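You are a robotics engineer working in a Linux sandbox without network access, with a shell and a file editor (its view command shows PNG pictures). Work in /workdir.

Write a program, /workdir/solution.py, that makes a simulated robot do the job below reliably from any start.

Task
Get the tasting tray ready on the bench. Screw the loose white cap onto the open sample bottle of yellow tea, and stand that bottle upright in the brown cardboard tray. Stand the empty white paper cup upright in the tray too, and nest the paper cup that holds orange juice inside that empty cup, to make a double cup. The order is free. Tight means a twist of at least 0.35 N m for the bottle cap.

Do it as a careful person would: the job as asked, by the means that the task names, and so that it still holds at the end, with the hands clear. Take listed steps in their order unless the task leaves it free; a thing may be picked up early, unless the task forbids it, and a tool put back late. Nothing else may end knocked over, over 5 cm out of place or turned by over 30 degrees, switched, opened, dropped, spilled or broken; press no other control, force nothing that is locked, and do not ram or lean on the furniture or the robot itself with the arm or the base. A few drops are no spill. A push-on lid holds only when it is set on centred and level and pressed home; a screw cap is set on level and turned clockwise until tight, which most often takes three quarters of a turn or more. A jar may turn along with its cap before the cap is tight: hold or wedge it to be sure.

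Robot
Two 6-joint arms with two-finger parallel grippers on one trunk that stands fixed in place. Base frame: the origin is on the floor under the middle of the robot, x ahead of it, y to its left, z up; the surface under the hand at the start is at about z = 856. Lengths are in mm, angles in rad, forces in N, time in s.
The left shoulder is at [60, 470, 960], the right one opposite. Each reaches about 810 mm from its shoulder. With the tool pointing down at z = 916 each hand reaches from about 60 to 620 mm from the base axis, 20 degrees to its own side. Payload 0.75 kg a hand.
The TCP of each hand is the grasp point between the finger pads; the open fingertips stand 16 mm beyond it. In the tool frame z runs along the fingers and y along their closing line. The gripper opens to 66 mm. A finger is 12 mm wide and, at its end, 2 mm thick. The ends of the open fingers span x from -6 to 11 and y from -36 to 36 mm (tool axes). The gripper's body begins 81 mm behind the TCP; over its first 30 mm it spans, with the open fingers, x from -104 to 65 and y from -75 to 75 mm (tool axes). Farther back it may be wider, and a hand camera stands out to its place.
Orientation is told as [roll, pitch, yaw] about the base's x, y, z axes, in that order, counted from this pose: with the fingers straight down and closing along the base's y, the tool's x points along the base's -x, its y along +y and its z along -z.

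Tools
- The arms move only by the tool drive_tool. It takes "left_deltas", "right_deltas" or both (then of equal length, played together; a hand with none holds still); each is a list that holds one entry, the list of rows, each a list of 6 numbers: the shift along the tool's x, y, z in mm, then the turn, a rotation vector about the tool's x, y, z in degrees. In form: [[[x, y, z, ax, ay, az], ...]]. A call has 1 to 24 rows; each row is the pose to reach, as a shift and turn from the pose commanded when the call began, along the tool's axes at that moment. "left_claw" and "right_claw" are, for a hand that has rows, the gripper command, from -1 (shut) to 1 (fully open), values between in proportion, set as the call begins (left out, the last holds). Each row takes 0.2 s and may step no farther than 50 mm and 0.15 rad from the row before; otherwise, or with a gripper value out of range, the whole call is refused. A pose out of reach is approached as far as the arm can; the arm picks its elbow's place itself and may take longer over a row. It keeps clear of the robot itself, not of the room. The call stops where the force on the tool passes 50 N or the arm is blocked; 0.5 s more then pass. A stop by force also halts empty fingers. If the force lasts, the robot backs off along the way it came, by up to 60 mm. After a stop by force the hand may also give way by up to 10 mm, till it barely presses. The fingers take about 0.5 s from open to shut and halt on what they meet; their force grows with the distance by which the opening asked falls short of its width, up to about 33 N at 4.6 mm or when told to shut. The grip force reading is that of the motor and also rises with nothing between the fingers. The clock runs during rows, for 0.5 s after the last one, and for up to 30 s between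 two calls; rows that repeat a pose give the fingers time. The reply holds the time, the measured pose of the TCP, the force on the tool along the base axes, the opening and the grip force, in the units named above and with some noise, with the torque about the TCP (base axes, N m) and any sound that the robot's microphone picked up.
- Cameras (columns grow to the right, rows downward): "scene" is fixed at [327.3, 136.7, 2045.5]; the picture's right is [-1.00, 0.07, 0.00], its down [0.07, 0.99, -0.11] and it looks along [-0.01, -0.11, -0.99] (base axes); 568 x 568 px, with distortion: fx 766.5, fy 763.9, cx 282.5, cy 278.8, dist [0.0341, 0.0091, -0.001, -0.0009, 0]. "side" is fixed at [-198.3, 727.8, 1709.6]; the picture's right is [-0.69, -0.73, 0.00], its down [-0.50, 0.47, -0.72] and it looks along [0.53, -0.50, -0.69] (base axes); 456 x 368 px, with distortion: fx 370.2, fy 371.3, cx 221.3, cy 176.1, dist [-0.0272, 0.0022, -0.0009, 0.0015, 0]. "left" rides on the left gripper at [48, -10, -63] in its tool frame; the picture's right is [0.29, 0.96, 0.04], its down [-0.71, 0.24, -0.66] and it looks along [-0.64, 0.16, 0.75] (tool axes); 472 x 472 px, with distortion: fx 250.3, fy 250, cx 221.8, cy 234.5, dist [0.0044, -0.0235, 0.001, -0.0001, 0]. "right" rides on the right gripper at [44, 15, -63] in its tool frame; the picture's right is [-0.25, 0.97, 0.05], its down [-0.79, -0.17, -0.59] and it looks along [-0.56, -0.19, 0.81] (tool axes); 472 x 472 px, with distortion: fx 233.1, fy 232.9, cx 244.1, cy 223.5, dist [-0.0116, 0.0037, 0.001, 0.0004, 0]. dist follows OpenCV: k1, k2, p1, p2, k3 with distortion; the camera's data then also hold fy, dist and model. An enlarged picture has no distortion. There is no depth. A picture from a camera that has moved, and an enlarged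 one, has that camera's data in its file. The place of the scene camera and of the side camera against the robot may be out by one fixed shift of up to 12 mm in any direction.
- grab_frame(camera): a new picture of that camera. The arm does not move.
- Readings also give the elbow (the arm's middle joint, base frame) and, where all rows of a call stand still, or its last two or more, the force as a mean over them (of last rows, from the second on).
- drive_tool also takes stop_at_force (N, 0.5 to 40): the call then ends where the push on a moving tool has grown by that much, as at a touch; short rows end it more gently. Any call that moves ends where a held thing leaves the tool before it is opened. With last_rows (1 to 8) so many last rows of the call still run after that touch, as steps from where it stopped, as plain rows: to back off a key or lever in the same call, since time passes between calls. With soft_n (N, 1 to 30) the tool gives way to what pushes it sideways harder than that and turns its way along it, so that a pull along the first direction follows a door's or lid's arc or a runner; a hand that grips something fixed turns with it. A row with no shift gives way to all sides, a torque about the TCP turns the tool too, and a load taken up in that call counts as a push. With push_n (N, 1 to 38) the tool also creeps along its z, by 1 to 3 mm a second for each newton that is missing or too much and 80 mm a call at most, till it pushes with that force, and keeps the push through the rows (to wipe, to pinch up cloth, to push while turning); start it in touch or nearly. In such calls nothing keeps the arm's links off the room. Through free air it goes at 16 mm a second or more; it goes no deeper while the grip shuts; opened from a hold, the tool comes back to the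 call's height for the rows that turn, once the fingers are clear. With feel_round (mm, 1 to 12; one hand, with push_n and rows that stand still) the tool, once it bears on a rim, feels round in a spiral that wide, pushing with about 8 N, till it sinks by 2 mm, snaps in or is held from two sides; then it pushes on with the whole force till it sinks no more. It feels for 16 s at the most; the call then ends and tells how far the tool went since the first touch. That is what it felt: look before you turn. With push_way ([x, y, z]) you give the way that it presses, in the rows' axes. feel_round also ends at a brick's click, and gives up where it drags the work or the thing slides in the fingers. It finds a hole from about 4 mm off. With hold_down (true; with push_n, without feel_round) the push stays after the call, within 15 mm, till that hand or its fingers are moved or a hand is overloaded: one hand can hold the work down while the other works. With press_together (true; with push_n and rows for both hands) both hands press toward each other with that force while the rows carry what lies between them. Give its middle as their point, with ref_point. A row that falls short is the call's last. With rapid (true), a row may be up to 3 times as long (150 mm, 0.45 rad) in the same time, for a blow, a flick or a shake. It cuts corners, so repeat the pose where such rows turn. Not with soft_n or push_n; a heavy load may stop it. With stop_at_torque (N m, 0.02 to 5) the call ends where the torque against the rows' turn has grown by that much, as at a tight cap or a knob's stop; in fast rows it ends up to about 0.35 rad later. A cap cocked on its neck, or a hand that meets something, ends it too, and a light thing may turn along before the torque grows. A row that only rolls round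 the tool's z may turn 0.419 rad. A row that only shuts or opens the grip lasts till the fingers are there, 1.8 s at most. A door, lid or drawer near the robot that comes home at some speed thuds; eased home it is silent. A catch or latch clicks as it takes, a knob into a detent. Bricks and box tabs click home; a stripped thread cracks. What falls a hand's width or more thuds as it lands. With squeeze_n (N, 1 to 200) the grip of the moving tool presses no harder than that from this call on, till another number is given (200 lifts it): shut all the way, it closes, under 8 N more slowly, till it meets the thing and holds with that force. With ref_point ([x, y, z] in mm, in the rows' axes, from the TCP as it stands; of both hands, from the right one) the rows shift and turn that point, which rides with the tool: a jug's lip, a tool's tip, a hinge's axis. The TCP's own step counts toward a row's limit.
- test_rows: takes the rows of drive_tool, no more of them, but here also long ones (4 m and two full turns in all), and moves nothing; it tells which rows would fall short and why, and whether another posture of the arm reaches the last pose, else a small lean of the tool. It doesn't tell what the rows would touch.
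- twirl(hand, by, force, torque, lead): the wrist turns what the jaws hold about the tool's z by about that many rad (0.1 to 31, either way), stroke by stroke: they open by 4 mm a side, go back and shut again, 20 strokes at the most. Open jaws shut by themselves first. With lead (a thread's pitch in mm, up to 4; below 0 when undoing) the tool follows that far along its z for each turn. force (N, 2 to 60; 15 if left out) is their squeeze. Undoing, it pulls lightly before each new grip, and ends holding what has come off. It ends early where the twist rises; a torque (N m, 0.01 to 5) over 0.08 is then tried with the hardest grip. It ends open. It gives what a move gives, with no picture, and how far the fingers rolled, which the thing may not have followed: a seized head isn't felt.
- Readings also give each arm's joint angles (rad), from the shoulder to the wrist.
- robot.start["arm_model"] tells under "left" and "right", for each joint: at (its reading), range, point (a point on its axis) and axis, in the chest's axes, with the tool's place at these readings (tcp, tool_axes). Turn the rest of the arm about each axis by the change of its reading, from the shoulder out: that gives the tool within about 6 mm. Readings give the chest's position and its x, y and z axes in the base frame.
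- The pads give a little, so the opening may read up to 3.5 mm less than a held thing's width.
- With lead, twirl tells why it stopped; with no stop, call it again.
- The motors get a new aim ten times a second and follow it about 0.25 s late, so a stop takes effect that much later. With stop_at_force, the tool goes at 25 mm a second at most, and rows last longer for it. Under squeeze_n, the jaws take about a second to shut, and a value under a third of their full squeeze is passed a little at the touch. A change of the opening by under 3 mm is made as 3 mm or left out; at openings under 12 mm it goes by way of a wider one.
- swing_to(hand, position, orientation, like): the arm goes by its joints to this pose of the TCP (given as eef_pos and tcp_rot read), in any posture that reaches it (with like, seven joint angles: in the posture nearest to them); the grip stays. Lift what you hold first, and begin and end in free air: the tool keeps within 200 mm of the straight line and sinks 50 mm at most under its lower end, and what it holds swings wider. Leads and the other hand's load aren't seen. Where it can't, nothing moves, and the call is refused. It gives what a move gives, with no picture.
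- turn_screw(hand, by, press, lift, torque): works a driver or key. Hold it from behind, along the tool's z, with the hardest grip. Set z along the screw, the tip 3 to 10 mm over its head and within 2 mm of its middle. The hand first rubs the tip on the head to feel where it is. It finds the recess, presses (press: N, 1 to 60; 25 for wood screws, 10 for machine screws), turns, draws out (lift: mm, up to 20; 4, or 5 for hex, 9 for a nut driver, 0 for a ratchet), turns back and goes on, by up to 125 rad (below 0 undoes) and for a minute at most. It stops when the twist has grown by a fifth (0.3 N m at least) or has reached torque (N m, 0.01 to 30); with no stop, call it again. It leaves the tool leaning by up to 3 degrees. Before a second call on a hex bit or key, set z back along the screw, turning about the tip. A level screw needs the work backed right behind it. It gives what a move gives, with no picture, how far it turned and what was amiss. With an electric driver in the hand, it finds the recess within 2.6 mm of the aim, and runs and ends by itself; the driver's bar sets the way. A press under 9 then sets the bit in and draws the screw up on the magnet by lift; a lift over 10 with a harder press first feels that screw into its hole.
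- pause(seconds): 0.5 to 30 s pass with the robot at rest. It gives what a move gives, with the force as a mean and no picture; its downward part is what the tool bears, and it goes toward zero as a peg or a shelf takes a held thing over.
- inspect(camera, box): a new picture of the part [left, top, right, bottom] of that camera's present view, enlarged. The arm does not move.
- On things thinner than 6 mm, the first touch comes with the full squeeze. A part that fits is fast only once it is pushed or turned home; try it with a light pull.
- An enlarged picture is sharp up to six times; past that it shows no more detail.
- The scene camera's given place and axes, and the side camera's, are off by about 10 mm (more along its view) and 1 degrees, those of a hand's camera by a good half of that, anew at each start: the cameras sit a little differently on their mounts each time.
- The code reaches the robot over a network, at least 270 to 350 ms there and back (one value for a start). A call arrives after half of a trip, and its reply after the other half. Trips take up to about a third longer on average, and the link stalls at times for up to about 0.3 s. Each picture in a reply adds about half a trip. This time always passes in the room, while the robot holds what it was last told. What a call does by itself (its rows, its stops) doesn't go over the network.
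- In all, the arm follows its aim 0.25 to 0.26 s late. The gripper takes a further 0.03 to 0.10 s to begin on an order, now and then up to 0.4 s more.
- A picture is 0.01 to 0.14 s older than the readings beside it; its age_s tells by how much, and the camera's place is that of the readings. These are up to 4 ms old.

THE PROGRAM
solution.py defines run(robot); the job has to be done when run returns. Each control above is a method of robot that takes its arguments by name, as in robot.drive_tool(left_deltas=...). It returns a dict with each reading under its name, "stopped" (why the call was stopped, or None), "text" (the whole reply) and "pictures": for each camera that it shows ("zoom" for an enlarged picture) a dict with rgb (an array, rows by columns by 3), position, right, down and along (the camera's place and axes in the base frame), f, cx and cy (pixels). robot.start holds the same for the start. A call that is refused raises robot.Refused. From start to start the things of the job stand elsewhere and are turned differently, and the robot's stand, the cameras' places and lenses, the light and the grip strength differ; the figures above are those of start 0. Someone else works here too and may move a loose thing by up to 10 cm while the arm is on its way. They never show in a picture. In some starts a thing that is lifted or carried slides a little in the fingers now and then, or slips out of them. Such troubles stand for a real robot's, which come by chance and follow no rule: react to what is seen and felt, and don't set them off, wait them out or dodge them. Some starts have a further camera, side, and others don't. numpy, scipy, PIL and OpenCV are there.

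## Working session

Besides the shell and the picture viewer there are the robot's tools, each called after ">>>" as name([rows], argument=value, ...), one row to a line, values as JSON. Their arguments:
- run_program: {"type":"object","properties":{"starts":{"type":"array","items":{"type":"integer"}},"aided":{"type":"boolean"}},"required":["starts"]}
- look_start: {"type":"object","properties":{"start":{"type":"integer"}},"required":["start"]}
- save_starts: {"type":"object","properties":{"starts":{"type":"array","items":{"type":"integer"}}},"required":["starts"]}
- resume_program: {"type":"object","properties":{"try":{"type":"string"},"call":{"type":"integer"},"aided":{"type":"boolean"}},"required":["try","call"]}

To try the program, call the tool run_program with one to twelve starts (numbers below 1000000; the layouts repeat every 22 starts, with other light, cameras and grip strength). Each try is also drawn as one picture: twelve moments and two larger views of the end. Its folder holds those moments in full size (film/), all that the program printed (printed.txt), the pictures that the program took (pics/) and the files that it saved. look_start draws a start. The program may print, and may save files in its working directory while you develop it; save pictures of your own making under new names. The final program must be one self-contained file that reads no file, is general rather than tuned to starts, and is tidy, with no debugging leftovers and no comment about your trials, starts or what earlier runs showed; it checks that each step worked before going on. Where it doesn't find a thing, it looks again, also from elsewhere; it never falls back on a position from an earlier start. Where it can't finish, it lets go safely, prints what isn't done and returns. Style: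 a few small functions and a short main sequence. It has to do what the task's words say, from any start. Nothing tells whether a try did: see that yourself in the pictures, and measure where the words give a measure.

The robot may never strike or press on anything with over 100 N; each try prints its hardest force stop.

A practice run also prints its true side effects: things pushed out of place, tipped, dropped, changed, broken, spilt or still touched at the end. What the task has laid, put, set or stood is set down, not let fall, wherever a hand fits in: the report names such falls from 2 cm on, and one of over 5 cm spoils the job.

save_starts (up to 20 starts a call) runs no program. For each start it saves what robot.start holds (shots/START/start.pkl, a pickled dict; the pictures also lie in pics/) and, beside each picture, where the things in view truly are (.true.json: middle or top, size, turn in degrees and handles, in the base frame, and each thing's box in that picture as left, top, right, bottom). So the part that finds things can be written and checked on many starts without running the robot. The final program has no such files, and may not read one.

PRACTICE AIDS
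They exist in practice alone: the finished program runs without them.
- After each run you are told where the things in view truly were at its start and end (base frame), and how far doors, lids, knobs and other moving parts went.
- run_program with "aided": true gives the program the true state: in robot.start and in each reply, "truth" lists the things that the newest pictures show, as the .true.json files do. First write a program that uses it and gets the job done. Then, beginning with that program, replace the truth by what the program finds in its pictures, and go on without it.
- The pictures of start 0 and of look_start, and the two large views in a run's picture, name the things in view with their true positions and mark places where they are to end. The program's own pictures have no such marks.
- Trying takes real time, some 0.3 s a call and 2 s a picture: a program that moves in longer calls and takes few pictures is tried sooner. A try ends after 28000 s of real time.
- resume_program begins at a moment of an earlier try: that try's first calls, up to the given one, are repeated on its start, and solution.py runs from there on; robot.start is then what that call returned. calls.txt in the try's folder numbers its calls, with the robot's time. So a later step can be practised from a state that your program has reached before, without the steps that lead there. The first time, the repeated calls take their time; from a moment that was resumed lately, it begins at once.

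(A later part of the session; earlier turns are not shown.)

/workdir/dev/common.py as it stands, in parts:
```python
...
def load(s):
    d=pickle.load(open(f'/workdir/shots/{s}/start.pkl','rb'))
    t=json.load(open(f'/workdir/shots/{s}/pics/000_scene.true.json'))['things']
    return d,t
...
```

>>> resume_program(try="074_start184", call=230)

```text
start 184: the program ran to its end; ended at 456 s after 0 calls; force stops 0; side effects: cup is still touched; picture: runs/077_start184/film.png
truly, at the start (base frame, mm): tea sample bottle middle [509.0, 213.0, 931.0], turned -177.0 degrees; delivery tray top [442.0, -56.0, 862.0], turned 11.0 degrees; paper tasting cup middle [329.0, -224.0, 891.0], turned 103.0 degrees; paper tasting cup middle [444.0, -273.0, 891.0], turned -55.0 degrees; bottle cap middle [616.0, 675.0, 1055.0], turned -76.0 degrees; bottle cap middle [595.0, 575.0, 1050.0], turned -101.0 degrees; peach tea bottle middle [616.0, 675.0, 959.0], turned -76.0 degrees; orange juice bottle middle [595.0, 575.0, 957.0], turned -101.0 degrees; cardboard delivery tray middle [442.0, -56.0, 885.0], turned 11.0 degrees; delivery card middle [532.0, -195.0, 858.0], turned -86.0 degrees; bottle cap middle [325.0, 171.0, 866.0], turned -103.0 degrees; tag drawer middle [366.0, 461.0, 731.0], slid to 0.0 (shut 0.0, open 330.0)
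truly, at the end (base frame, mm): tea sample bottle middle [382.0, -43.0, 935.0], turned 173.0 degrees; delivery tray top [441.0, -57.0, 862.0], turned 10.0 degrees; paper tasting cup middle [483.0, -72.0, 895.0], turned 137.0 degrees; paper tasting cup middle [482.0, -72.0, 918.0], turned -13.0 degrees; cardboard delivery tray middle [441.0, -57.0, 885.0], turned 10.0 degrees; bottle cap middle [382.0, -43.0, 1003.0], turned -34.0 degrees; delivery card middle [532.0, -195.0, 858.0], turned -86.0 degrees; kitchen scale middle [720.0, -143.0, 867.0], turned -52.0 degrees; kitchen scale tare button middle [685.0, -239.0, 877.0], slid to -0.0 (shut 0.0, open 2.0); stationery drawer middle [361.0, 68.0, 731.0], slid to 0.0 (shut 0.0, open 330.0); bottle cap middle [634.0, 475.0, 1055.0], turned -91.0 degrees; bottle cap middle [595.0, 575.0, 1050.0], turned -101.0 degrees; tag drawer middle [366.0, 461.0, 731.0], slid to 0.0 (shut 0.0, open 330.0); oolong tea bottle middle [634.0, 475.0, 959.0], turned -91.0 degrees; empty tea bottle middle [877.0, 19.0, 931.0], turned -106.0 degrees; bottle cap middle [877.0, 19.0, 999.0], turned -106.0 degrees
truly, parts that move: tag drawer slides from 0 (shut) to 330 (open) mm: 0 at the start, 0 to 0 on the way, 0 at the end; kitchen scale tare button slides from 0 (shut) to 2 (open) mm: -0 at the start, -0 to -0 on the way, -0 at the end; stationery drawer slides from 0 (shut) to 330 (open) mm: 0 at the start, 0 to 0 on the way, 0 at the end
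{'right_eef_pos': [482.9, -70.8, 952.8], 'right_tcp_rot': [0.057, -0.609, 1.196], 'right_force': [0.6, -0.7, -0.2], 'right_mean force': [-0.75, -0.47, -0.04], 'right_wrist_torque': [0.06, 0.05, -0.04], 'right_grip_width': 52.4, 'right_grip_force': 2.7, 'right_elbow': [219.1, -353.1, 1194.1]}
```

>>> resume_program(try="074_start184", call=241)

```text
start 184: the program ran to its end; ended at 509 s after 0 calls; force stops 0; side effects: none; picture: runs/078_start184/film.png
truly, at the start (base frame, mm): tea sample bottle middle [509.0, 213.0, 931.0], turned -177.0 degrees; delivery tray top [442.0, -56.0, 862.0], turned 11.0 degrees; paper tasting cup middle [329.0, -224.0, 891.0], turned 103.0 degrees; paper tasting cup middle [444.0, -273.0, 891.0], turned -55.0 degrees; bottle cap middle [616.0, 675.0, 1055.0], turned -76.0 degrees; bottle cap middle [595.0, 575.0, 1050.0], turned -101.0 degrees; peach tea bottle middle [616.0, 675.0, 959.0], turned -76.0 degrees; orange juice bottle middle [595.0, 575.0, 957.0], turned -101.0 degrees; cardboard delivery tray middle [442.0, -56.0, 885.0], turned 11.0 degrees; delivery card middle [532.0, -195.0, 858.0], turned -86.0 degrees; bottle cap middle [325.0, 171.0, 866.0], turned -103.0 degrees; tag drawer middle [366.0, 461.0, 731.0], slid to 0.0 (shut 0.0, open 330.0)
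truly, at the end (base frame, mm): tea sample bottle middle [382.0, -43.0, 935.0], turned 173.0 degrees; delivery tray top [441.0, -57.0, 862.0], turned 10.0 degrees; paper tasting cup middle [483.0, -72.0, 895.0], turned 137.0 degrees; paper tasting cup middle [483.0, -72.0, 919.0], turned -12.0 degrees; cardboard delivery tray middle [441.0, -57.0, 885.0], turned 10.0 degrees; bottle cap middle [382.0, -43.0, 1003.0], turned -34.0 degrees; delivery card middle [532.0, -195.0, 858.0], turned -86.0 degrees; kitchen scale middle [720.0, -143.0, 867.0], turned -52.0 degrees; kitchen scale tare button middle [685.0, -239.0, 877.0], slid to -0.0 (shut 0.0, open 2.0); stationery drawer middle [361.0, 68.0, 731.0], slid to 0.0 (shut 0.0, open 330.0); bottle cap middle [634.0, 475.0, 1055.0], turned -91.0 degrees; tag drawer middle [366.0, 461.0, 731.0], slid to 0.0 (shut 0.0, open 330.0); bottle cap middle [595.0, 575.0, 1050.0], turned -101.0 degrees; oolong tea bottle middle [634.0, 475.0, 959.0], turned -91.0 degrees; empty tea bottle middle [877.0, 19.0, 931.0], turned -106.0 degrees; bottle cap middle [877.0, 19.0, 999.0], turned -106.0 degrees
truly, parts that move: tag drawer slides from 0 (shut) to 330 (open) mm: 0 at the start, 0 to 0 on the way, 0 at the end; kitchen scale tare button slides from 0 (shut) to 2 (open) mm: -0 at the start, -0 to -0 on the way, -0 at the end; stationery drawer slides from 0 (shut) to 330 (open) mm: 0 at the start, 0 to 0 on the way, 0 at the end
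{'right_eef_pos': [482.9, -70.8, 952.8], 'right_tcp_rot': [0.057, -0.609, 1.196], 'right_force': [0.6, -0.7, -0.2], 'right_mean force': [-0.71, -0.33, -0.04], 'right_wrist_torque': [0.02, 0.06, -0.02], 'right_grip_width': 66.0, 'right_grip_force': 0.0, 'right_elbow': [219.1, -353.1, 1194.1]}
```

```bash
cd /workdir && tail -42 runs/074_start184/calls.txt && cat solution.py
```

```text
239 505.4 s pause
240 506.9 s drive_tool
241 508.0 s drive_tool
242 510.5 s drive_tool
243 510.9 s grab_frame
244 512.2 s drive_tool
245 513.2 s drive_tool
246 517.1 s drive_tool
247 518.4 s drive_tool
248 520.0 s drive_tool
249 520.4 s grab_frame
250 520.9 s grab_frame
251 523.9 s drive_tool
252 524.3 s grab_frame
253 524.8 s grab_frame
254 528.9 s drive_tool
255 529.2 s grab_frame
256 529.8 s grab_frame
257 532.7 s drive_tool
258 533.0 s grab_frame
259 533.6 s grab_frame
260 536.2 s drive_tool
261 536.6 s grab_frame
262 537.2 s grab_frame
263 539.9 s drive_tool
264 540.2 s grab_frame
265 540.8 s grab_frame
266 543.6 s drive_tool
267 544.0 s grab_frame
268 544.6 s grab_frame
269 548.4 s drive_tool
270 548.8 s grab_frame
271 549.3 s grab_frame
272 552.8 s drive_tool
273 553.2 s grab_frame
274 553.7 s grab_frame
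275 557.0 s drive_tool
276 557.4 s grab_frame
277 557.9 s grab_frame
278 561.1 s drive_tool
279 561.5 s grab_frame
280 562.1 s grab_frame
def run(robot):
    print({k: v for k, v in robot.start.items() if k.startswith('right_') and 'joint' not in k})
```

>>> resume_program(try="074_start184", call=248)

```text
start 184: the program ran to its end; ended at 521 s after 0 calls; force stops 0; side effects: none; picture: runs/079_start184/film.png
truly, at the start (base frame, mm): tea sample bottle middle [509.0, 213.0, 931.0], turned -177.0 degrees; delivery tray top [442.0, -56.0, 862.0], turned 11.0 degrees; paper tasting cup middle [329.0, -224.0, 891.0], turned 103.0 degrees; paper tasting cup middle [444.0, -273.0, 891.0], turned -55.0 degrees; bottle cap middle [616.0, 675.0, 1055.0], turned -76.0 degrees; bottle cap middle [595.0, 575.0, 1050.0], turned -101.0 degrees; peach tea bottle middle [616.0, 675.0, 959.0], turned -76.0 degrees; orange juice bottle middle [595.0, 575.0, 957.0], turned -101.0 degrees; cardboard delivery tray middle [442.0, -56.0, 885.0], turned 11.0 degrees; delivery card middle [532.0, -195.0, 858.0], turned -86.0 degrees; bottle cap middle [325.0, 171.0, 866.0], turned -103.0 degrees; tag drawer middle [366.0, 461.0, 731.0], slid to 0.0 (shut 0.0, open 330.0)
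truly, at the end (base frame, mm): tea sample bottle middle [382.0, -43.0, 935.0], turned 173.0 degrees; delivery tray top [441.0, -57.0, 862.0], turned 10.0 degrees; paper tasting cup middle [483.0, -72.0, 895.0], turned 137.0 degrees; paper tasting cup middle [483.0, -72.0, 919.0], turned -12.0 degrees; bottle cap middle [382.0, -43.0, 1003.0], turned -34.0 degrees; bottle cap middle [595.0, 575.0, 1050.0], turned -101.0 degrees; delivery card middle [532.0, -195.0, 858.0], turned -86.0 degrees; oolong tea bottle middle [634.0, 475.0, 959.0], turned -91.0 degrees; cardboard delivery tray middle [441.0, -57.0, 885.0], turned 10.0 degrees; spares drawer middle [356.0, -325.0, 731.0], slid to 0.0 (shut 0.0, open 330.0); sponge middle [586.0, -494.0, 874.0]; orange juice bottle middle [595.0, 575.0, 957.0], turned -101.0 degrees; tag drawer middle [366.0, 461.0, 731.0], slid to 0.0 (shut 0.0, open 330.0)
truly, parts that move: tag drawer slides from 0 (shut) to 330 (open) mm: 0 at the start, 0 to 0 on the way, 0 at the end; kitchen scale tare button slides from 0 (shut) to 2 (open) mm: -0 at the start, -0 to -0 on the way, -0 at the end; stationery drawer slides from 0 (shut) to 330 (open) mm: 0 at the start, 0 to 0 on the way, 0 at the end; spares drawer slides from 0 (shut) to 330 (open) mm: 0 at the start, 0 to 0 on the way, 0 at the end
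{'right_eef_pos': [288.0, -339.1, 1151.2], 'right_tcp_rot': [0.012, 0.016, 0.298], 'right_force': [-10.1, -5.5, -12.8], 'right_wrist_torque': [0.3, -0.25, 0.04], 'right_grip_width': 66.0, 'right_grip_force': 0.0, 'right_elbow': [41.2, -481.0, 1265.0]}
```

>>> resume_program(try="074_start184", call=280)

```text
start 184: the program ran to its end; ended at 563 s after 0 calls; force stops 0; side effects: none; picture: runs/080_start184/film.png
truly, at the start (base frame, mm): tea sample bottle middle [509.0, 213.0, 931.0], turned -177.0 degrees; delivery tray top [442.0, -56.0, 862.0], turned 11.0 degrees; paper tasting cup middle [329.0, -224.0, 891.0], turned 103.0 degrees; paper tasting cup middle [444.0, -273.0, 891.0], turned -55.0 degrees; bottle cap middle [616.0, 675.0, 1055.0], turned -76.0 degrees; bottle cap middle [595.0, 575.0, 1050.0], turned -101.0 degrees; peach tea bottle middle [616.0, 675.0, 959.0], turned -76.0 degrees; orange juice bottle middle [595.0, 575.0, 957.0], turned -101.0 degrees; cardboard delivery tray middle [442.0, -56.0, 885.0], turned 11.0 degrees; delivery card middle [532.0, -195.0, 858.0], turned -86.0 degrees; bottle cap middle [325.0, 171.0, 866.0], turned -103.0 degrees; tag drawer middle [366.0, 461.0, 731.0], slid to 0.0 (shut 0.0, open 330.0)
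truly, at the end (base frame, mm): tea sample bottle middle [382.0, -43.0, 935.0], turned 173.0 degrees; delivery tray top [441.0, -57.0, 862.0], turned 10.0 degrees; paper tasting cup middle [483.0, -72.0, 895.0], turned 137.0 degrees; paper tasting cup middle [483.0, -72.0, 919.0], turned -12.0 degrees; bottle cap middle [382.0, -43.0, 1003.0], turned -34.0 degrees; bottle cap middle [595.0, 575.0, 1050.0], turned -101.0 degrees; spares drawer middle [356.0, -325.0, 731.0], slid to 0.0 (shut 0.0, open 330.0); tag drawer middle [366.0, 461.0, 731.0], slid to 0.0 (shut 0.0, open 330.0); delivery card middle [532.0, -195.0, 858.0], turned -86.0 degrees; oolong tea bottle middle [634.0, 475.0, 959.0], turned -91.0 degrees; sponge middle [586.0, -494.0, 874.0]; orange juice bottle middle [595.0, 575.0, 957.0], turned -101.0 degrees; cardboard delivery tray middle [441.0, -57.0, 885.0], turned 10.0 degrees
truly, parts that move: tag drawer slides from 0 (shut) to 330 (open) mm: 0 at the start, 0 to 0 on the way, 0 at the end; spares drawer slides from 0 (shut) to 330 (open) mm: 0 at the start, 0 to 0 on the way, 0 at the end; kitchen scale tare button slides from 0 (shut) to 2 (open) mm: -0 at the start, -0 to -0 on the way, -0 at the end; print button slides from 0 (shut) to 3 (open) mm: -0 at the start, -0 to -0 on the way, -0 at the end; power button slides from 0 (shut) to 3 (open) mm: -0 at the start, -0 to -0 on the way, -0 at the end; stationery drawer slides from 0 (shut) to 330 (open) mm: 0 at the start, 0 to 0 on the way, 0 at the end
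{'right_eef_pos': [252.0, -372.3, 1126.3], 'right_tcp_rot': [0.044, -0.553, 0.375], 'right_force': [8.4, 3.0, 8.7], 'right_wrist_torque': [0.05, 0.02, 0.03], 'right_grip_width': 66.0, 'right_grip_force': 0.0, 'right_elbow': [-96.9, -552.1, 1210.1]}
```

```bash
cd /workdir && cp dev/final_v3.py solution.py && cat runs/074_start184/printed.txt; ls runs/074_start184/film; cat src/z_dev.py; cat dev/b.sh dev/x.sh dev/h.py; sed -n 1,60p src/b_see.py
```

```text
00_0s.png
01_27s.png
02_79s.png
03_97s.png
04_123s.png
05_157s.png
06_202s.png
07_252s.png
08_313s.png
09_369s.png
10_474s.png
11_562s.png


import pickle as _pk, time as _tm
np.set_printoptions(suppress=True, precision=1, linewidth=200)
class _Proxy:
    def __init__(s, r):
        s._r = r; s.seen = set(); s.start = r.start; s.Refused = r.Refused; s.log = [('start', {}, r.start)]; s.f = open('trace.txt', 'w')
    def __getattr__(s, n):
        def f(**kw):
            rep = getattr(s._r, n)(**kw); s.log.append((n, kw, dict(rep)))
            h = kw.get('hand') or ('left' if 'left_deltas' in kw else 'right' if 'right_deltas' in kw else None)
            a = {k: ((len(v[0]), np.array(v[0][-1])) if k.endswith('deltas') else np.round(v, 2) if isinstance(v, (float, list)) else v) for k, v in kw.items()}
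            line = f"{len(s.log) - 1} {rep.get('time', '')} {n} " + ' '.join(f'{k}={v[0]}x{v[1]}' if k.endswith('deltas') else f'{k}={v}' for k, v in a.items()).replace('_deltas=', ' ')
            if h and h + '_force' in rep: line += f" -> {rep[h + '_eef_pos']} F{rep[h + '_force']} Tz{rep[h + '_wrist_torque'][2]} w{rep[h + '_grip_width']} g{rep[h + '_grip_force']}"
            if n not in ('grab_frame', 'inspect'):
                line += ''.join(' !! ' + l for l in rep['text'].split('\n') if not l.startswith(('time', 'left_', 'right_', 'chest', 'left joints', 'right joints')))
                if rep.get('stopped'): line += ' STOP ' + str(rep['stopped'])
            print(line, file=s.f, flush=True)
            for x in (rep.get('truth') or []) if n == 'grab_frame' else []:
                if x['name'] in ('tea sample bottle', 'paper tasting cup', 'cardboard delivery tray') or (x['name'] == 'bottle cap' and x['centre'][1] < 420 and x['centre'][0] < 560):
                    t = f"   T {x['name'].split()[-1]} {[int(c) for c in x['centre']]} yaw {x.get('yaw')} tilt {x.get('tilt')} foot {x['foot_top_z'][0]}"
                    if t not in s.seen: s.seen.add(t); print(t, file=s.f, flush=True)
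            return rep
        return f
def note(*a):
    print('   #', *a, file=_P.f, flush=True)
def _wrap(name):
    g = getattr(Arm, name)
    def f(self, place, *a, **k):
        r = g(self, place, *a, **k); note(name, 'err', self.pose()[0] - place, 'q', self['joint angles'][4:]); return r
    setattr(Arm, name, f)
_wrap('move'); _wrap('nudge')
def _say(name):
    g = globals()[name]
    def f(*a, **k):
        note('==', name, *[x.name for x in a if isinstance(x, Thing)])
        if isinstance(a[0], Bench): _B[len(_P.log) - 1] = dict(a[0].__dict__, feet={t.name: f for t, f in a[0].feet.items()})
        return g(*a, **k)
    globals()[name] = f
for _n in ('pick', 'lower', 'travel', 'steady', 'seat_cap', 'screw_down', 'leave_bottle', 'clear_hands', 'look_around'): _say(_n)
_run = run; _B = {}
def run(robot):
    global _P
    _P = _Proxy(robot)
    try: _run(_P)
    finally: _pk.dump(_P.log, open('log.pkl', 'wb')); _pk.dump(_B, open('bench.pkl', 'wb'))
cd /workdir; cat src/[a-z]_*.py > solution.py; python -c "exec(open('solution.py').read())"
# x.sh experiment.py : build a dev program
cd /workdir; cat src/[a-y]_*.py dev/h.py dev/$1 src/z_dev.py > solution.py; python -c "exec(open('solution.py').read())"
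def mv(arm, place, axes, pace=20):
    r = arm.move(place, axes, pace)
    here, now = arm.pose()
    note('err', here - place, Rotation.from_matrix(now @ axes.T).as_rotvec(degrees=True))
    return r
def tr(robot, cam='scene'):
    t = robot.grab_frame(camera=cam)['truth']
    for x in t:
        if x['name'] in ('tea sample bottle', 'paper tasting cup') or (x['name'] == 'bottle cap' and x['centre'][1] < 420 and x['centre'][0] < 600): note(x['name'], *[f'{k}={v}' for k, v in x.items() if k not in ('box', 'name', 'size')])
    return t
STILL = [[0] * 6]
def begin(robot):
    readings = dict(robot.start)
    left, right = arms = [Arm(robot, s, readings) for s in ("left", "right")]
    views = survey(arms); calibrate(arms, views); np.save('err.npy', [a.errors for a in arms])
    cap, s = best_circle(views[::2], CAP, np.r_[WORK_MIDDLE, ROUGH_BENCH + CAP.height], WORK_REACH, 2, (-8, 0, 8))
    cap, s = best_circle(views[::2], CAP, cap, 8, .5, np.arange(-7, 8)); bench = cap[2] - CAP.height
    ring, s = best_circle(views[::2], BOTTLE, np.r_[WORK_MIDDLE, bench + BOTTLE.height], WORK_REACH, 1.25)
    ring, s = best_circle(views[::2], BOTTLE, ring, 4, .5, np.arange(-3, 4))
    note(cap, ring, bench)
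    return left, right, views, cap, ring, bench
def again(robot, run):
    import pickle
    L = pickle.load(open(f'/workdir/runs/{run}/log.pkl', 'rb')); robot.start = {**L[0][2], **robot.start}
    readings = dict(robot.start); readings.update(robot.pause(seconds=.5))
    arms = [Arm(robot, s, readings) for s in ("left", "right")]
    for a, e in zip(arms, np.load(f'/workdir/runs/{run}/err.npy')): a.errors = e
    np.save('err.npy', [a.errors for a in arms]); robot.log[0] = ('start', {}, robot.start)
    return arms
def bench_at(run, n):
    import pickle
    B = pickle.load(open(f'/workdir/runs/{run}/bench.pkl', 'rb')); d = dict(B[max(k for k in B if k <= n)])
    names = {t.name: t for t in globals().values() if isinstance(t, Thing)}
    bench = Bench(); feet = d.pop('feet'); bench.__dict__.update(d); bench.feet.update({names[k]: v for k, v in feet.items()})
    return bench
def which(robot, pattern):
    import pickle, glob
    for d in sorted(glob.glob(f'/workdir/runs/{pattern}')):
        for line in open(d + '/trace.txt'):
            w = line.split()
            if len(w) > 2 and w[1] == str(robot.start['time']):
                r = pickle.load(open(d + '/log.pkl', 'rb'))[int(w[0])][2]
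                if np.allclose(r['left_eef_pos'] + r['right_eef_pos'], list(robot.start['left_eef_pos']) + list(robot.start['right_eef_pos']), atol=3):
                    run = d.split('/')[-1]; return again(robot, run), bench_at(run, int(w[0]) + 1 - 0)


@dataclass(frozen=True)
class Thing:
    """A round thing. It is seen by a level circle `mark` above its foot."""
    name: str
    height: float
    radius: float
    mark: float
    edges: tuple  # (radius, weight); where `power` is 1, a weight above 0 means brighter outside
    power: int
    sure: float  # the least vote for its circle
    hold: float  # the height at which it is gripped
    ahead: float  # how far beyond the TCP the fingers grip it
    widths: tuple  # the least and the greatest opening of a hand that holds it
    squeeze: float


TRAY_FLOOR, TRAY_RIM, NESTED = 4.5, 56.0, 25.0
CAP = Thing("cap", 16.3, 20, 16.3, ((19.05, -1.0),), 1, 0.55, 10, 9, (35, 43), 32)
BOTTLE = Thing("bottle", 146, 29, 133.3, ((19.9, -0.6), (16.8, 0.6)), 1, 0.45, 83, 0, (44, 61), 32)
CAPPED = replace(BOTTLE, name="capped bottle", height=150, mark=150, edges=((19.05, 1.0),), power=2)
EMPTY = Thing("empty cup", 66.5, 29.5, 66.5, ((29.0, 1.0),), 2, 0.34, 61, 0, (34, 61), 5.5)
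JUICE = replace(EMPTY, name="juice cup", hold=64)  # the fingertips must end well over the outer cup's rim
DOUBLE = replace(EMPTY, name="double cup", height=EMPTY.height + NESTED, mark=EMPTY.mark + NESTED)
BOTTLES = {BOTTLE, CAPPED}
WORK_MIDDLE, WORK_REACH = np.array([420.0, 0.0, 0.0]), (230, 470)


def level_grid(middle, reach, step):
    x, y = (np.arange(-r, r + step / 2, step) for r in np.broadcast_to(reach, 2))
    return np.stack(np.meshgrid(x, y, 0, indexing="ij"), -1)[:, :, 0] + middle


def flatten(view, grid):
    """The view's colours at the grid's points, the bench's grey being 1, and where they can be seen."""
    bright = view.rgb[::4, ::4].reshape(-1, 3)
    grey = np.median(bright[bright.min(1) > 0.6 * np.percentile(bright.min(1), 80)], axis=0)
    colours = cv2.remap(view.rgb.astype(np.float32), view.pixels(grid), None, cv2.INTER_CUBIC) / np.float32(grey)
    clear = cv2.erode(((view.rgb / grey).max(2) > 0.42).astype(np.uint8), np.ones((5, 5)), borderValue=0)
    return colours, cv2.remap(clear, view.pixels(grid), None, cv2.INTER_NEAREST).astype(np.float32)


def edge_field(view, grid):
    """The ways in which the whiteness rises, as complex numbers of a length up to 1, and where they can be seen."""
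    colours, seen = flatten(view, grid)
    dx, dy = np.gradient(cv2.GaussianBlur(colours.min(2), (0, 0), 0.8))
    slope = (dx + 1j * dy) * seen
    grain = 2.5 * np.median(np.abs(slope[seen > 0])) if seen.any() else 1
    return slope / np.hypot(np.abs(slope), grain + 1e-4), seen


def circle_votes(views, thing, grid):
    """For each point of a level grid, how well the views show the thing's circle round it, from 0 to 1."""
    step = grid[1, 0, 0] - grid[0, 0, 0]
    out = level_grid(0, step * np.ceil((thing.edges[0][0] + 4) / step), step) @ [1, 1j, 0]
    bands = [np.exp(-0.5 * ((np.abs(out) - radius) / max(0.6 * step, 0.5)) ** 2) for radius, _ in thing.edges]
    rings = sum(weight * band / band.sum() for band, (_, weight) in zip(bands, thing.edges))
    pattern = rings * np.exp(1j * thing.power * np.angle(out))
    fields, sight = 0, 0
```

View /workdir/runs/074_start184/film.png

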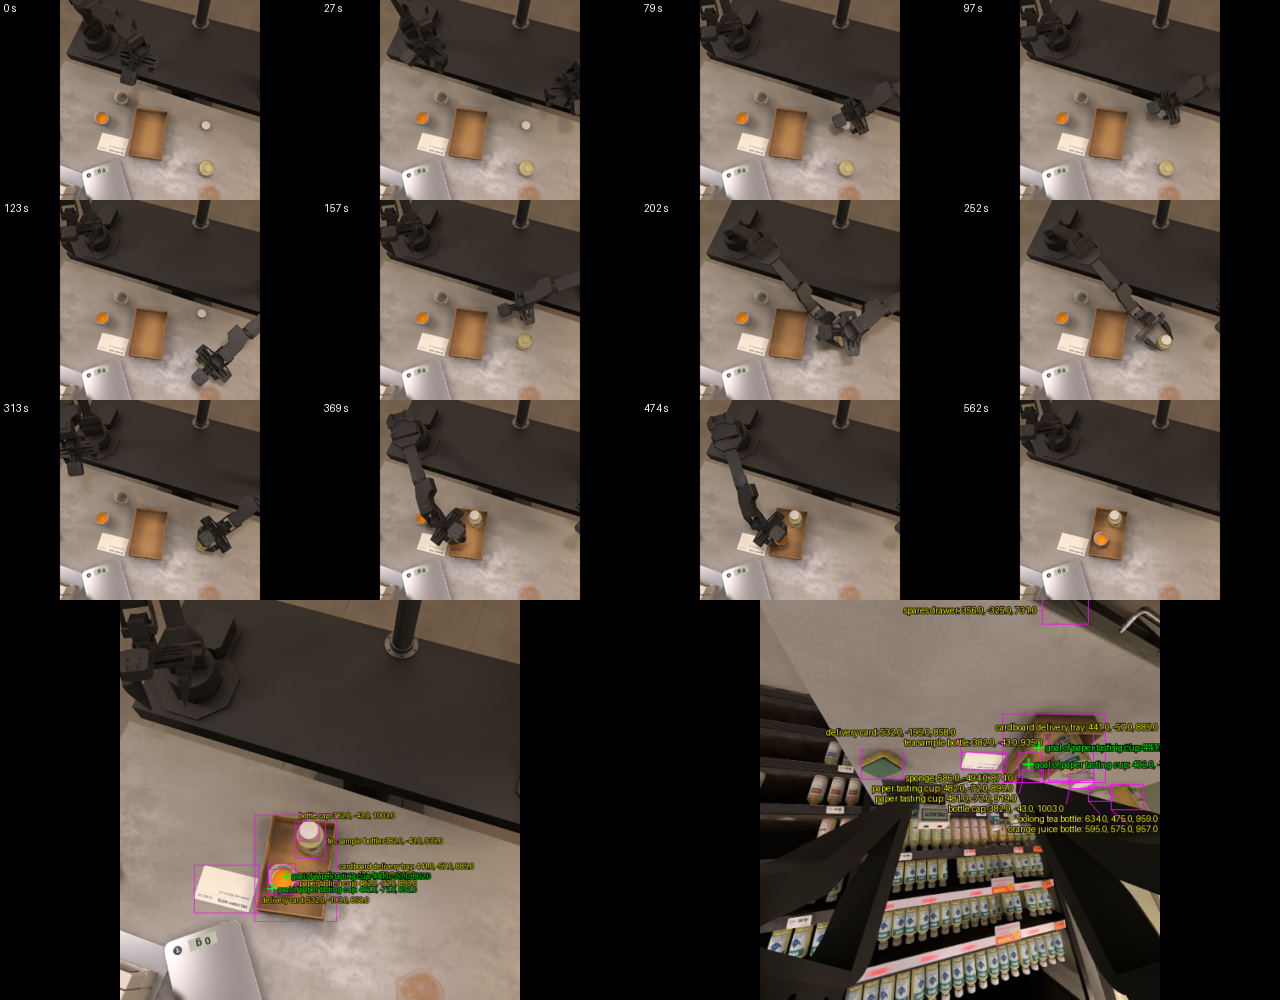

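```bash
cd /workdir && cmp solution.py dev/final_v3.py; cat > dev/t70.py <<'E'
import glob, re, pickle, numpy as np
from scipy.spatial.transform import Rotation
for d in sorted(glob.glob('/workdir/runs/05[148]_*')+glob.glob('/workdir/runs/06[89]_*')):
    try: lines=open(d+'/trace.txt').read().split('\n')
    except: continue
    cur=None; rec={}
    for l in lines:
        if '== pick' in l: cur=l.split('pick')[1].strip(); rec.setdefault(cur,[]); on=False
        m=re.match(r'(\d+) [\d.]+ drive_tool right .* w([\d.]+) g([\d.-]+)',l)
        if m and cur and 'cup' in cur:
            if 'squeeze_n' in l: on=True; rec[cur].append([int(m[1]),[]])
            elif 'claw' in l: on=False
            if on: rec[cur][-1][1].append((float(m[2]),float(m[3])))
    try: L=pickle.load(open(d+'/log.pkl','rb'))
    except: continue
    out=d.split('/')[-1]
    for k in ('empty cup','juice cup'):
        for n,v in rec.get(k,[])[:1]:
            v=np.array(v); R=Rotation.from_euler('xyz',L[n][2]['right_tcp_rot']).as_matrix()
            out+=f" | {k[:5]} tilt {np.degrees(np.arccos(R[2,2])):2.0f} w {v[0,0]:.1f}->{v[:,0].min():.1f} g {v[0,1]:.1f} {v[:,1].max():.1f} {v[-1,1]:.1f}"
    print(out)
E
python dev/t70.py
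```

```text
051_start112
051_start113
051_start114
051_start115
051_start116
051_start117
051_start118
051_start119
051_start120
051_start121
051_start122
051_start123
054_start124
054_start125
054_start126
054_start127
054_start128
054_start129
054_start130
054_start131
054_start132
054_start133
054_start144
054_start145
058_start125
058_start134
058_start135
058_start136
058_start137
058_start138
058_start139
058_start140
058_start141
058_start142
058_start143
058_start146
068_start154
069_start160
069_start161
069_start162
069_start163
069_start164
069_start165
069_start166
069_start167
069_start168
069_start169
069_start170
069_start171
```

```bash
cd /workdir && grep -n "== pick" -A22 runs/069_start160/trace.txt | tail -40 | cut -c1-220
```

```text
375-175  grab_frame camera=right
376-   # find empty cup [ 304.5 -320.2  920. ] vote 0.70 views 1
377-   # moved [-0.8 -0.2  0. ]
378-176 291.7 drive_tool right 3x[14.3 -2.1 12.2  0.1  1.7  0.4] -> [305.1, -321.4, 951.9] F[0.4, -1.4, 7.1] Tz-0.02 w65.7 g0.0
379-   # move err [-0.7 -1.3 -0.4] q [-0.   0.6  0. ]
380-   # nudge err [-0.7 -1.3  0. ] q [-0.   0.6  0. ]
381-177 293.1 drive_tool right 3x[ 6.7  1.9 14.2 -0.2 -0.4 -0.1] -> [306.1, -318.4, 936.6] F[0.3, -0.9, 7.3] Tz0.04 w65.7 g0.1
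382-   # move err [0.3 1.7 0.3] q [-0.   0.5  0. ]
383-178 294.3 drive_tool right 2x[-4.7 -2.6 -2.8  0.3  0.   0.3] -> [305.3, -320.6, 935.7] F[-7.3, -1.7, -5.1] Tz0.03 w65.7 g0.1
384-   # nudge err [-0.5 -0.5 -0.9] q [0.  0.5 0. ]
385-179 295.8 drive_tool right 3x[11.6  1.2 14.7  0.  -0.4 -0.2] -> [306.4, -320.4, 922.2] F[0.3, -1.9, 7.6] Tz-0.02 w65.7 g0.1
386-   # move err [ 0.7 -0.3 -0.1] q [-0.   0.5  0. ]
387-   # nudge err [ 0.7 -0.3  0. ] q [-0.   0.5  0. ]
388-180 297.2 drive_tool right 3x[ 4.4  0.8  6.5 -0.2  0.5 -0.3] -> [305.1, -319.9, 913.9] F[0.5, -0.7, 7.5] Tz0.09 w65.7 g0.0
389-   # move err [-0.6  0.2 -0.4] q [-0.   0.4  0. ]
390-   # nudge err [-0.6  0.2 -0.4] q [-0.   0.4  0. ]
--
431:   # == pick juice cup
432-   # == travel
433-   # way 0.0 0
434-198 327.2 drive_tool right 13x[ 230.8   56.  -111.2   33.     0.1   58. ] -> [406.6, -320.6, 967.4] F[12.8, 5.4, -0.4] Tz-0.01 w65.7 g0.0
435-   # move err [-0.6  1.5  2.8] q [0.  0.6 0. ]
436-199 328.6 drive_tool right 2x[ 1.5 -1.7  2.4  0.3 -0.6 -1. ] -> [407.7, -323.4, 964.8] F[10.4, 4.7, 0.1] Tz-0.06 w65.7 g0.0
437-   # move err [ 0.5 -1.3  0.2] q [0.  0.6 0. ]
438-200  grab_frame camera=right
439-   # find juice cup [ 405.  -322.5  920. ] vote 0.69 views 1
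440-   # moved [-0.8 -0.5  0. ]
441-201 330.3 drive_tool right 2x[11.1  2.6 16.7  0.2  2.6 -0.3] -> [407.4, -322.3, 955.0] F[1.5, -0.7, 6.5] Tz-0.04 w65.7 g0.2
442-   # move err [ 1.   0.3 -0.1] q [-0.   0.6  0. ]
443-   # nudge err [1.  0.3 0. ] q [-0.   0.6  0. ]
444-202 331.8 drive_tool right 3x[ 9.   0.3 13.2 -0.1  0.2 -0.3] -> [406.1, -322.4, 939.3] F[-0.3, 1.9, 6.7] Tz0.0 w65.7 g0.2
445-   # move err [-0.2  0.2  0.2] q [0.  0.5 0. ]
446-   # nudge err [-0.2  0.2  0. ] q [0.  0.5 0. ]
447-203 333.3 drive_tool right 3x[ 7.  -0.7 12.4  0.4 -0.2  0.4] -> [407.7, -322.9, 924.1] F[0.9, 0.4, 5.6] Tz0.03 w65.7 g0.1
448-   # move err [ 1.4 -0.3 -1. ] q [-0.   0.5  0. ]
449-   # nudge err [ 1.4 -0.3  0. ] q [-0.   0.5  0. ]
450-204 334.7 drive_tool right 3x[ 4.6 -0.6  5.5 -0.3 -0.1  0. ] -> [406.1, -322.9, 917.8] F[0.8, 1.5, 6.7] Tz0.02 w65.7 g0.1
451-   # move err [-0.1 -0.3  0.7] q [-0.   0.4  0. ]
452-   # nudge err [-0.1 -0.3  0.7] q [-0.   0.4  0. ]
453-205  grab_frame camera=right
```

```bash
cd /workdir && sed -i 's/drive_tool right \.\* w/drive_tool .*right .* w/' dev/t70.py && python dev/t70.py
```

```text
051_start112 | empty tilt 38 w 49.4->49.1 g 3.8 3.8 3.4 | juice tilt 33 w 49.6->49.4 g 4.0 4.0 3.2
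051_start113 | empty tilt 25 w 48.3->44.8 g 4.3 4.3 3.3 | juice tilt 31 w 48.3->46.4 g 3.8 4.1 4.1
051_start114 | empty tilt 29 w 47.3->46.0 g 3.5 3.5 2.6 | juice tilt 34 w 48.1->46.5 g 3.8 3.8 2.6
051_start115 | empty tilt 22 w 48.5->47.9 g 5.2 5.2 3.9 | juice tilt 27 w 49.2->48.2 g 3.2 3.9 3.3
051_start116 | empty tilt 25 w 49.2->49.2 g 3.9 4.1 3.9 | juice tilt 20 w 50.0->49.8 g 4.1 4.2 4.0
051_start117 | empty tilt 32 w 47.4->45.2 g 2.4 3.5 3.2 | juice tilt 31 w 48.1->46.4 g 4.5 4.5 3.5
051_start118 | empty tilt 30 w 48.1->44.2 g 4.5 5.5 3.6 | juice tilt 25 w 45.3->45.3 g 2.8 3.6 3.6
051_start119 | empty tilt 34 w 50.2->48.7 g 4.1 4.2 4.2 | juice tilt 34 w 51.3->50.2 g 2.6 5.3 3.8
051_start120 | empty tilt 13 w 49.0->49.0 g 5.1 5.5 5.2 | juice tilt 19 w 51.2->51.0 g 4.4 4.7 4.3
051_start121 | empty tilt 27 w 50.7->49.6 g 4.9 5.2 5.2 | juice tilt 27 w 51.7->51.7 g 3.7 3.9 3.1
051_start122 | empty tilt 19 w 46.6->44.3 g 4.2 4.4 4.1 | juice tilt 25 w 49.2->47.3 g 2.2 4.3 3.5
051_start123 | empty tilt 44 w 45.7->44.5 g 3.8 4.0 3.3 | juice tilt 50 w 46.6->45.5 g 3.1 3.5 2.8
054_start124 | empty tilt 15 w 46.7->46.7 g 2.3 3.3 2.8 | juice tilt 15 w 49.9->47.6 g 4.0 4.0 3.6
054_start125 | empty tilt 39 w 44.3->40.0 g 8.1 8.1 3.9 | juice tilt 41 w 46.6->42.2 g 3.8 4.1 3.0
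054_start126 | empty tilt 37 w 47.3->46.4 g 2.8 4.1 3.7 | juice tilt 44 w 48.6->48.1 g 4.8 4.8 2.6
054_start127 | empty tilt 39 w 48.3->45.3 g 3.7 4.1 3.6 | juice tilt 40 w 49.2->48.3 g 2.1 4.1 3.7
054_start128 | empty tilt 17 w 48.8->48.8 g 3.8 4.8 3.4 | juice tilt 17 w 49.2->49.2 g 3.4 4.1 3.2
054_start129 | empty tilt 15 w 48.7->46.5 g 2.0 4.1 3.6 | juice tilt 14 w 48.4->47.4 g 3.3 3.3 2.8
054_start130 | empty tilt 16 w 49.2->45.4 g 2.6 4.3 3.9 | juice tilt 20 w 49.9->48.8 g 3.5 3.9 3.5
054_start131 | empty tilt 37 w 49.0->47.9 g 3.4 3.9 3.9 | juice tilt 42 w 49.0->49.0 g 3.3 3.7 3.2
054_start132 | empty tilt 26 w 47.5->43.5 g 3.9 3.9 3.3 | juice tilt 32 w 44.5->43.5 g 5.8 5.8 3.5
054_start133 | empty tilt 25 w 49.6->49.6 g 4.2 4.5 4.0 | juice tilt 30 w 49.8->49.8 g 4.6 4.8 4.7
054_start144 | empty tilt 19 w 48.2->46.6 g 4.0 4.0 3.4 | juice tilt 25 w 49.3->47.7 g 4.0 4.0 3.4
054_start145 | empty tilt 44 w 48.8->48.8 g 4.5 4.6 4.4 | juice tilt 50 w 49.2->49.2 g 5.1 5.7 4.9
058_start125 | empty tilt 35 w 46.5->41.8 g 3.9 4.0 3.8 | juice tilt 29 w 42.7->42.7 g 4.9 5.5 4.4
058_start134 | empty tilt 38 w 47.1->45.2 g 2.4 3.2 3.1 | juice tilt 38 w 47.9->45.2 g 3.2 3.3 3.2
058_start135 | empty tilt 25 w 43.9->42.8 g 1.9 3.4 3.4 | juice tilt 31 w 48.3->42.5 g 3.0 4.1 4.1
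058_start136 | empty tilt 29 w 46.4->44.5 g 3.9 3.9 3.3 | juice tilt 29 w 47.9->45.2 g 4.8 4.8 3.1
058_start137 | empty tilt 22 w 49.7->49.7 g 4.1 4.8 4.3 | juice tilt 27 w 50.5->50.5 g 4.5 4.5 3.6
058_start138 | empty tilt 30 w 47.3->45.8 g 3.7 3.7 3.2 | juice tilt 30 w 47.8->46.3 g 4.3 4.3 3.3
058_start139 | empty tilt 37 w 49.2->49.2 g 3.6 3.6 3.5 | juice tilt 38 w 49.6->49.2 g 4.3 4.3 3.2
058_start140 | empty tilt 34 w 49.9->49.0 g 3.1 4.0 3.4 | juice tilt 33 w 49.3->49.0 g 3.5 4.2 4.2
058_start141 | empty tilt 39 w 50.2->48.2 g 3.3 4.9 4.9 | juice tilt 35 w 50.0->49.8 g 4.3 4.3 3.6
058_start142 | empty tilt 14 w 49.6->48.2 g 4.1 4.1 3.2 | juice tilt 19 w 50.4->50.3 g 3.7 4.2 4.1
058_start143 | empty tilt 32 w 46.2->44.5 g 5.0 5.0 2.7 | juice tilt 32 w 47.0->44.8 g 2.6 3.4 2.9
058_start146 | empty tilt 15 w 47.3->46.6 g 5.2 5.2 3.0 | juice tilt 15 w 50.3->47.8 g 4.6 4.6 2.8
068_start154 | empty tilt 26 w 49.0->47.5 g 3.0 3.9 2.7 | juice tilt 31 w 48.4->48.4 g 4.4 4.4 3.6
069_start160 | empty tilt 30 w 47.1->45.9 g 3.3 3.4 3.3 | juice tilt 30 w 48.0->46.8 g 3.7 3.7 3.4
069_start161 | empty tilt 32 w 47.6->44.5 g 5.9 5.9 3.6 | juice tilt 33 w 47.2->45.6 g 4.5 4.5 3.3
069_start162 | empty tilt 34 w 48.3->41.6 g 1.5 4.7 3.4 | juice tilt 35 w 44.3->41.9 g 3.7 4.0 3.6
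069_start163 | empty tilt 34 w 49.1->47.0 g 3.3 3.8 3.6 | juice tilt 34 w 50.8->49.0 g 5.3 5.3 3.6
069_start164 | empty tilt 14 w 49.2->49.2 g 6.2 6.2 6.0 | juice tilt 19 w 50.8->50.6 g 4.8 5.2 4.3
069_start165 | empty tilt 27 w 47.3->42.7 g 5.2 5.2 3.6 | juice tilt 32 w 46.9->43.2 g 2.6 4.0 3.6
069_start166 | empty tilt 20 w 50.3->50.2 g 5.3 5.3 4.6 | juice tilt 20 w 51.8->51.8 g 4.1 4.1 4.1
069_start167 | empty tilt 45 w 51.6->49.8 g 3.8 6.7 5.9 | juice tilt 50 w 50.7->50.7 g 5.1 6.3 6.2
069_start168 | empty tilt 15 w 45.9->40.0 g 3.1 4.4 3.4 | juice tilt 16 w 47.7->41.4 g 3.8 5.6 3.4
069_start169 | empty tilt 39 w 47.8->47.0 g 4.8 4.8 3.7 | juice tilt 47 w 49.0->48.2 g 5.5 5.5 3.4
069_start170 | empty tilt 38 w 46.4->43.0 g 3.6 3.8 3.4 | juice tilt 43 w 48.3->44.5 g 4.2 4.2 3.4
069_start171 | empty tilt 36 w 48.4->46.3 g 2.4 3.6 3.3 | juice tilt 40 w 48.4->46.6 g 3.0 5.2 4.4
```

```bash
cd /workdir && sed -n '176,205p' runs/074_start184/calls.txt; grep -n "squeeze_n=5.5" -A26 runs/069_start168/trace.txt | grep -v "#\| T " | cut -c1-200; python - <<'E'
import pickle
L=pickle.load(open('/workdir/runs/069_start168/log.pkl','rb'))
print([x for x in L[-1][2]['truth'] if 'cup' in x['name']])
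E
```

```text
176 331.1 s drive_tool
177 332.4 s drive_tool
178 334.5 s drive_tool
179 338.6 s drive_tool
180 339.0 s grab_frame
181 340.3 s drive_tool
182 344.5 s drive_tool
183 345.8 s drive_tool
184 346.8 s drive_tool
185 349.4 s drive_tool
186 350.7 s drive_tool
187 351.1 s grab_frame
188 352.9 s drive_tool
189 354.3 s drive_tool
190 355.9 s drive_tool
191 357.4 s drive_tool
192 360.5 s drive_tool
193 362.2 s drive_tool
194 364.8 s drive_tool
195 368.8 s drive_tool
196 370.9 s drive_tool
197 372.4 s drive_tool
198 373.9 s drive_tool
199 375.6 s drive_tool
200 376.9 s drive_tool
201 378.2 s drive_tool
202 380.3 s drive_tool
203 382.8 s drive_tool
204 383.1 s grab_frame
205 386.0 s drive_tool
381:172 291.4 drive_tool squeeze_n=5.5 right 4x[0. 0. 0. 0. 0. 0.] right_claw=-1.0 -> [349.1, -301.2, 923.1] F[-1.1, -0.6, 2.8] Tz0.0 w45.9 g3.1
382-173  grab_frame camera=right
385-174 293.4 drive_tool right 4x[-15.6  -1.8 -40.6  -0.   -1.9  -0. ] -> [348.9, -301.8, 953.3] F[0.5, -1.9, -10.1] Tz-0.02 w40.7 g3.2
387-175  grab_frame camera=right
391-176 296.2 drive_tool right 8x[-15.2  -2.8 -58.    0.    0.    0. ] -> [349.6, -301.8, 1013.2] F[0.6, -1.0, -10.1] Tz0.02 w40.0 g3.5
393-177 299.8 drive_tool right 14x[-180.2   79.    52.6   -9.6   -1.   -37.8] -> [462.9, -133.8, 1017.3] F[-17.7, -13.5, -8.8] Tz-0.07 w40.0 g4.3
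395-178 301.1 drive_tool right 2x[ 1.3  2.9 -0.5 -0.1  1.   0.3] -> [459.3, -133.0, 1017.0] F[-15.1, -12.3, -8.0] Tz0.01 w40.0 g4.4
397-179  grab_frame camera=right
399-180 303.5 drive_tool right 6x[17.2  2.8 62.5 -1.   1.1  0.8] -> [459.9, -132.1, 958.6] F[4.1, 3.4, 6.5] Tz0.05 w40.0 g4.0
402-181 304.8 drive_tool right 2x[ 3.3  1.2  9.7  0.1 -0.2 -0.2] -> [459.1, -133.6, 948.3] F[2.6, 4.0, 6.1] Tz0.02 w40.0 g3.5
405-182 306.2 drive_tool right 3x[ 2.6  1.3 14.3 -0.3  0.1 -0.2] -> [458.7, -131.9, 934.4] F[3.0, 3.9, 6.3] Tz0.03 w40.0 g3.6
--
444:197 327.3 drive_tool squeeze_n=5.5 right 4x[0. 0. 0. 0. 0. 0.] right_claw=-1.0 -> [464.0, -320.2, 925.3] F[-3.1, -1.9, 0.4] Tz0.0 w47.7 g3.8
445-198  grab_frame camera=right
448-199 329.4 drive_tool right 4x[-15.5  -2.1 -43.3  -0.   -2.2   0.2] -> [463.7, -320.6, 953.1] F[-1.8, 0.1, -10.2] Tz0.02 w42.5 g5.6
450-200  grab_frame camera=right
454-201 332.4 drive_tool right 9x[-65.7  95.9 -49.7  -5.2   1.7 -19. ] -> [471.3, -212.4, 1029.2] F[-14.5, -10.6, -8.7] Tz-0.02 w41.4 g2.7
456-202  grab_frame camera=right
458-203 334.2 drive_tool right 2x[-1.   1.   1.8 -0.2  0.4  1.2] -> [470.7, -210.6, 1028.4] F[-15.9, -11.2, -9.3] Tz0.05 w41.4 g3.2
460-204  grab_frame camera=right
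464-205 337.2 drive_tool right 8x[-41.7  61.7   7.9   0.2   0.1   0.2] -> [461.2, -135.7, 1027.6] F[-16.4, -15.2, -9.7] Tz0.07 w41.4 g3.0
467-206 338.6 drive_tool right 2x[ 2.2 -0.3 -6.4  0.2 -2.6  0.5] -> [462.0, -136.0, 1019.0] F[19.0, 15.2, 6.0] Tz-0.02 w41.4 g2.9
470-207 340.0 drive_tool right 3x[ 4.   2.3 14.  -0.4  0.1 -0.6] -> [460.6, -134.9, 1006.7] F[17.1, 13.6, 4.9] Tz-0.04 w41.4 g2.8
[{'name': 'paper tasting cup', 'centre': [460.0, -134.0, 902.0], 'size': [59.0, 58.0, 66.0], 'yaw': -10.0, 'tilt': 0, 'foot_top_z': [869.0, 935.0]}, {'name': 'paper tasting cup', 'centre': [460.0, -134.0, 926.0], 'size': [59.0, 58.0, 66.0], 'yaw': -114.0, 'tilt': 0, 'foot_top_z': [893.0, 960.0]}]
```

```bash
cd /workdir && cat > dev/e70.py <<'E'
SQ = 7
def run(robot):
    S = [[0] * 6]
    for i in range(4):
        r = robot.drive_tool(right_deltas=[S * 4], **(dict(right_claw=-1, squeeze_n=SQ) if i == 0 else {}))
        print(r['right_grip_width'], r['right_grip_force'], [l for l in r['text'].split('\n') if not l.startswith(('time', 'left', 'right', 'chest'))])
    robot.drive_tool(right_deltas=[S * 4], right_claw=1)
E
cp dev/e70.py solution.py
```

```text
(no output)
```

>>> resume_program(try="074_start184", call=191)

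```text
start 184: the program ran to its end; ended at 367 s after 5 calls; force stops 0; side effects: none; picture: runs/081_start184/film.png
truly, at the start (base frame, mm): tea sample bottle middle [509.0, 213.0, 931.0], turned -177.0 degrees; delivery tray top [442.0, -56.0, 862.0], turned 11.0 degrees; paper tasting cup middle [329.0, -224.0, 891.0], turned 103.0 degrees; paper tasting cup middle [444.0, -273.0, 891.0], turned -55.0 degrees; bottle cap middle [616.0, 675.0, 1055.0], turned -76.0 degrees; bottle cap middle [595.0, 575.0, 1050.0], turned -101.0 degrees; peach tea bottle middle [616.0, 675.0, 959.0], turned -76.0 degrees; orange juice bottle middle [595.0, 575.0, 957.0], turned -101.0 degrees; cardboard delivery tray middle [442.0, -56.0, 885.0], turned 11.0 degrees; delivery card middle [532.0, -195.0, 858.0], turned -86.0 degrees; bottle cap middle [325.0, 171.0, 866.0], turned -103.0 degrees; tag drawer middle [366.0, 461.0, 731.0], slid to 0.0 (shut 0.0, open 330.0)
truly, at the end (base frame, mm): tea sample bottle middle [382.0, -43.0, 935.0], turned 173.0 degrees; delivery tray top [442.0, -56.0, 862.0], turned 11.0 degrees; paper tasting cup middle [329.0, -224.0, 891.0], turned 103.0 degrees; paper tasting cup middle [444.0, -273.0, 891.0], turned -55.0 degrees; cardboard delivery tray middle [442.0, -56.0, 885.0], turned 11.0 degrees; bottle cap middle [382.0, -43.0, 1003.0], turned -34.0 degrees; delivery card middle [532.0, -195.0, 858.0], turned -86.0 degrees; kitchen scale tare button middle [685.0, -239.0, 877.0], slid to -0.0 (shut 0.0, open 2.0); sponge middle [586.0, -494.0, 874.0]; bottle cap middle [595.0, 575.0, 1050.0], turned -101.0 degrees; tag drawer middle [366.0, 461.0, 731.0], slid to 0.0 (shut 0.0, open 330.0);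 kitchen scale middle [720.0, -143.0, 867.0], turned -52.0 degrees; orange juice bottle middle [595.0, 575.0, 957.0], turned -101.0 degrees
truly, parts that move: tag drawer slides from 0 (shut) to 330 (open) mm: 0 at the start, 0 to 0 on the way, 0 at the end; spares drawer slides from 0 (shut) to 330 (open) mm: 0 at the start, 0 to 0 on the way, 0 at the end; kitchen scale tare button slides from 0 (shut) to 2 (open) mm: -0 at the start, -0 to -0 on the way, -0 at the end; print button slides from 0 (shut) to 3 (open) mm: -0 at the start, -0 to -0 on the way, -0 at the end; power button slides from 0 (shut) to 3 (open) mm: -0 at the start, -0 to -0 on the way, -0 at the end; stationery drawer slides from 0 (shut) to 330 (open) mm: 0 at the start, 0 to 0 on the way, 0 at the end
47.1 3.0 []
40.0 6.1 []
39.7 4.8 []
40.0 4.5 []
```

```bash
cd /workdir && sed -i 's/^SQ = .*/SQ = 11/' dev/e70.py && cp dev/e70.py solution.py
```

```text
(no output)
```

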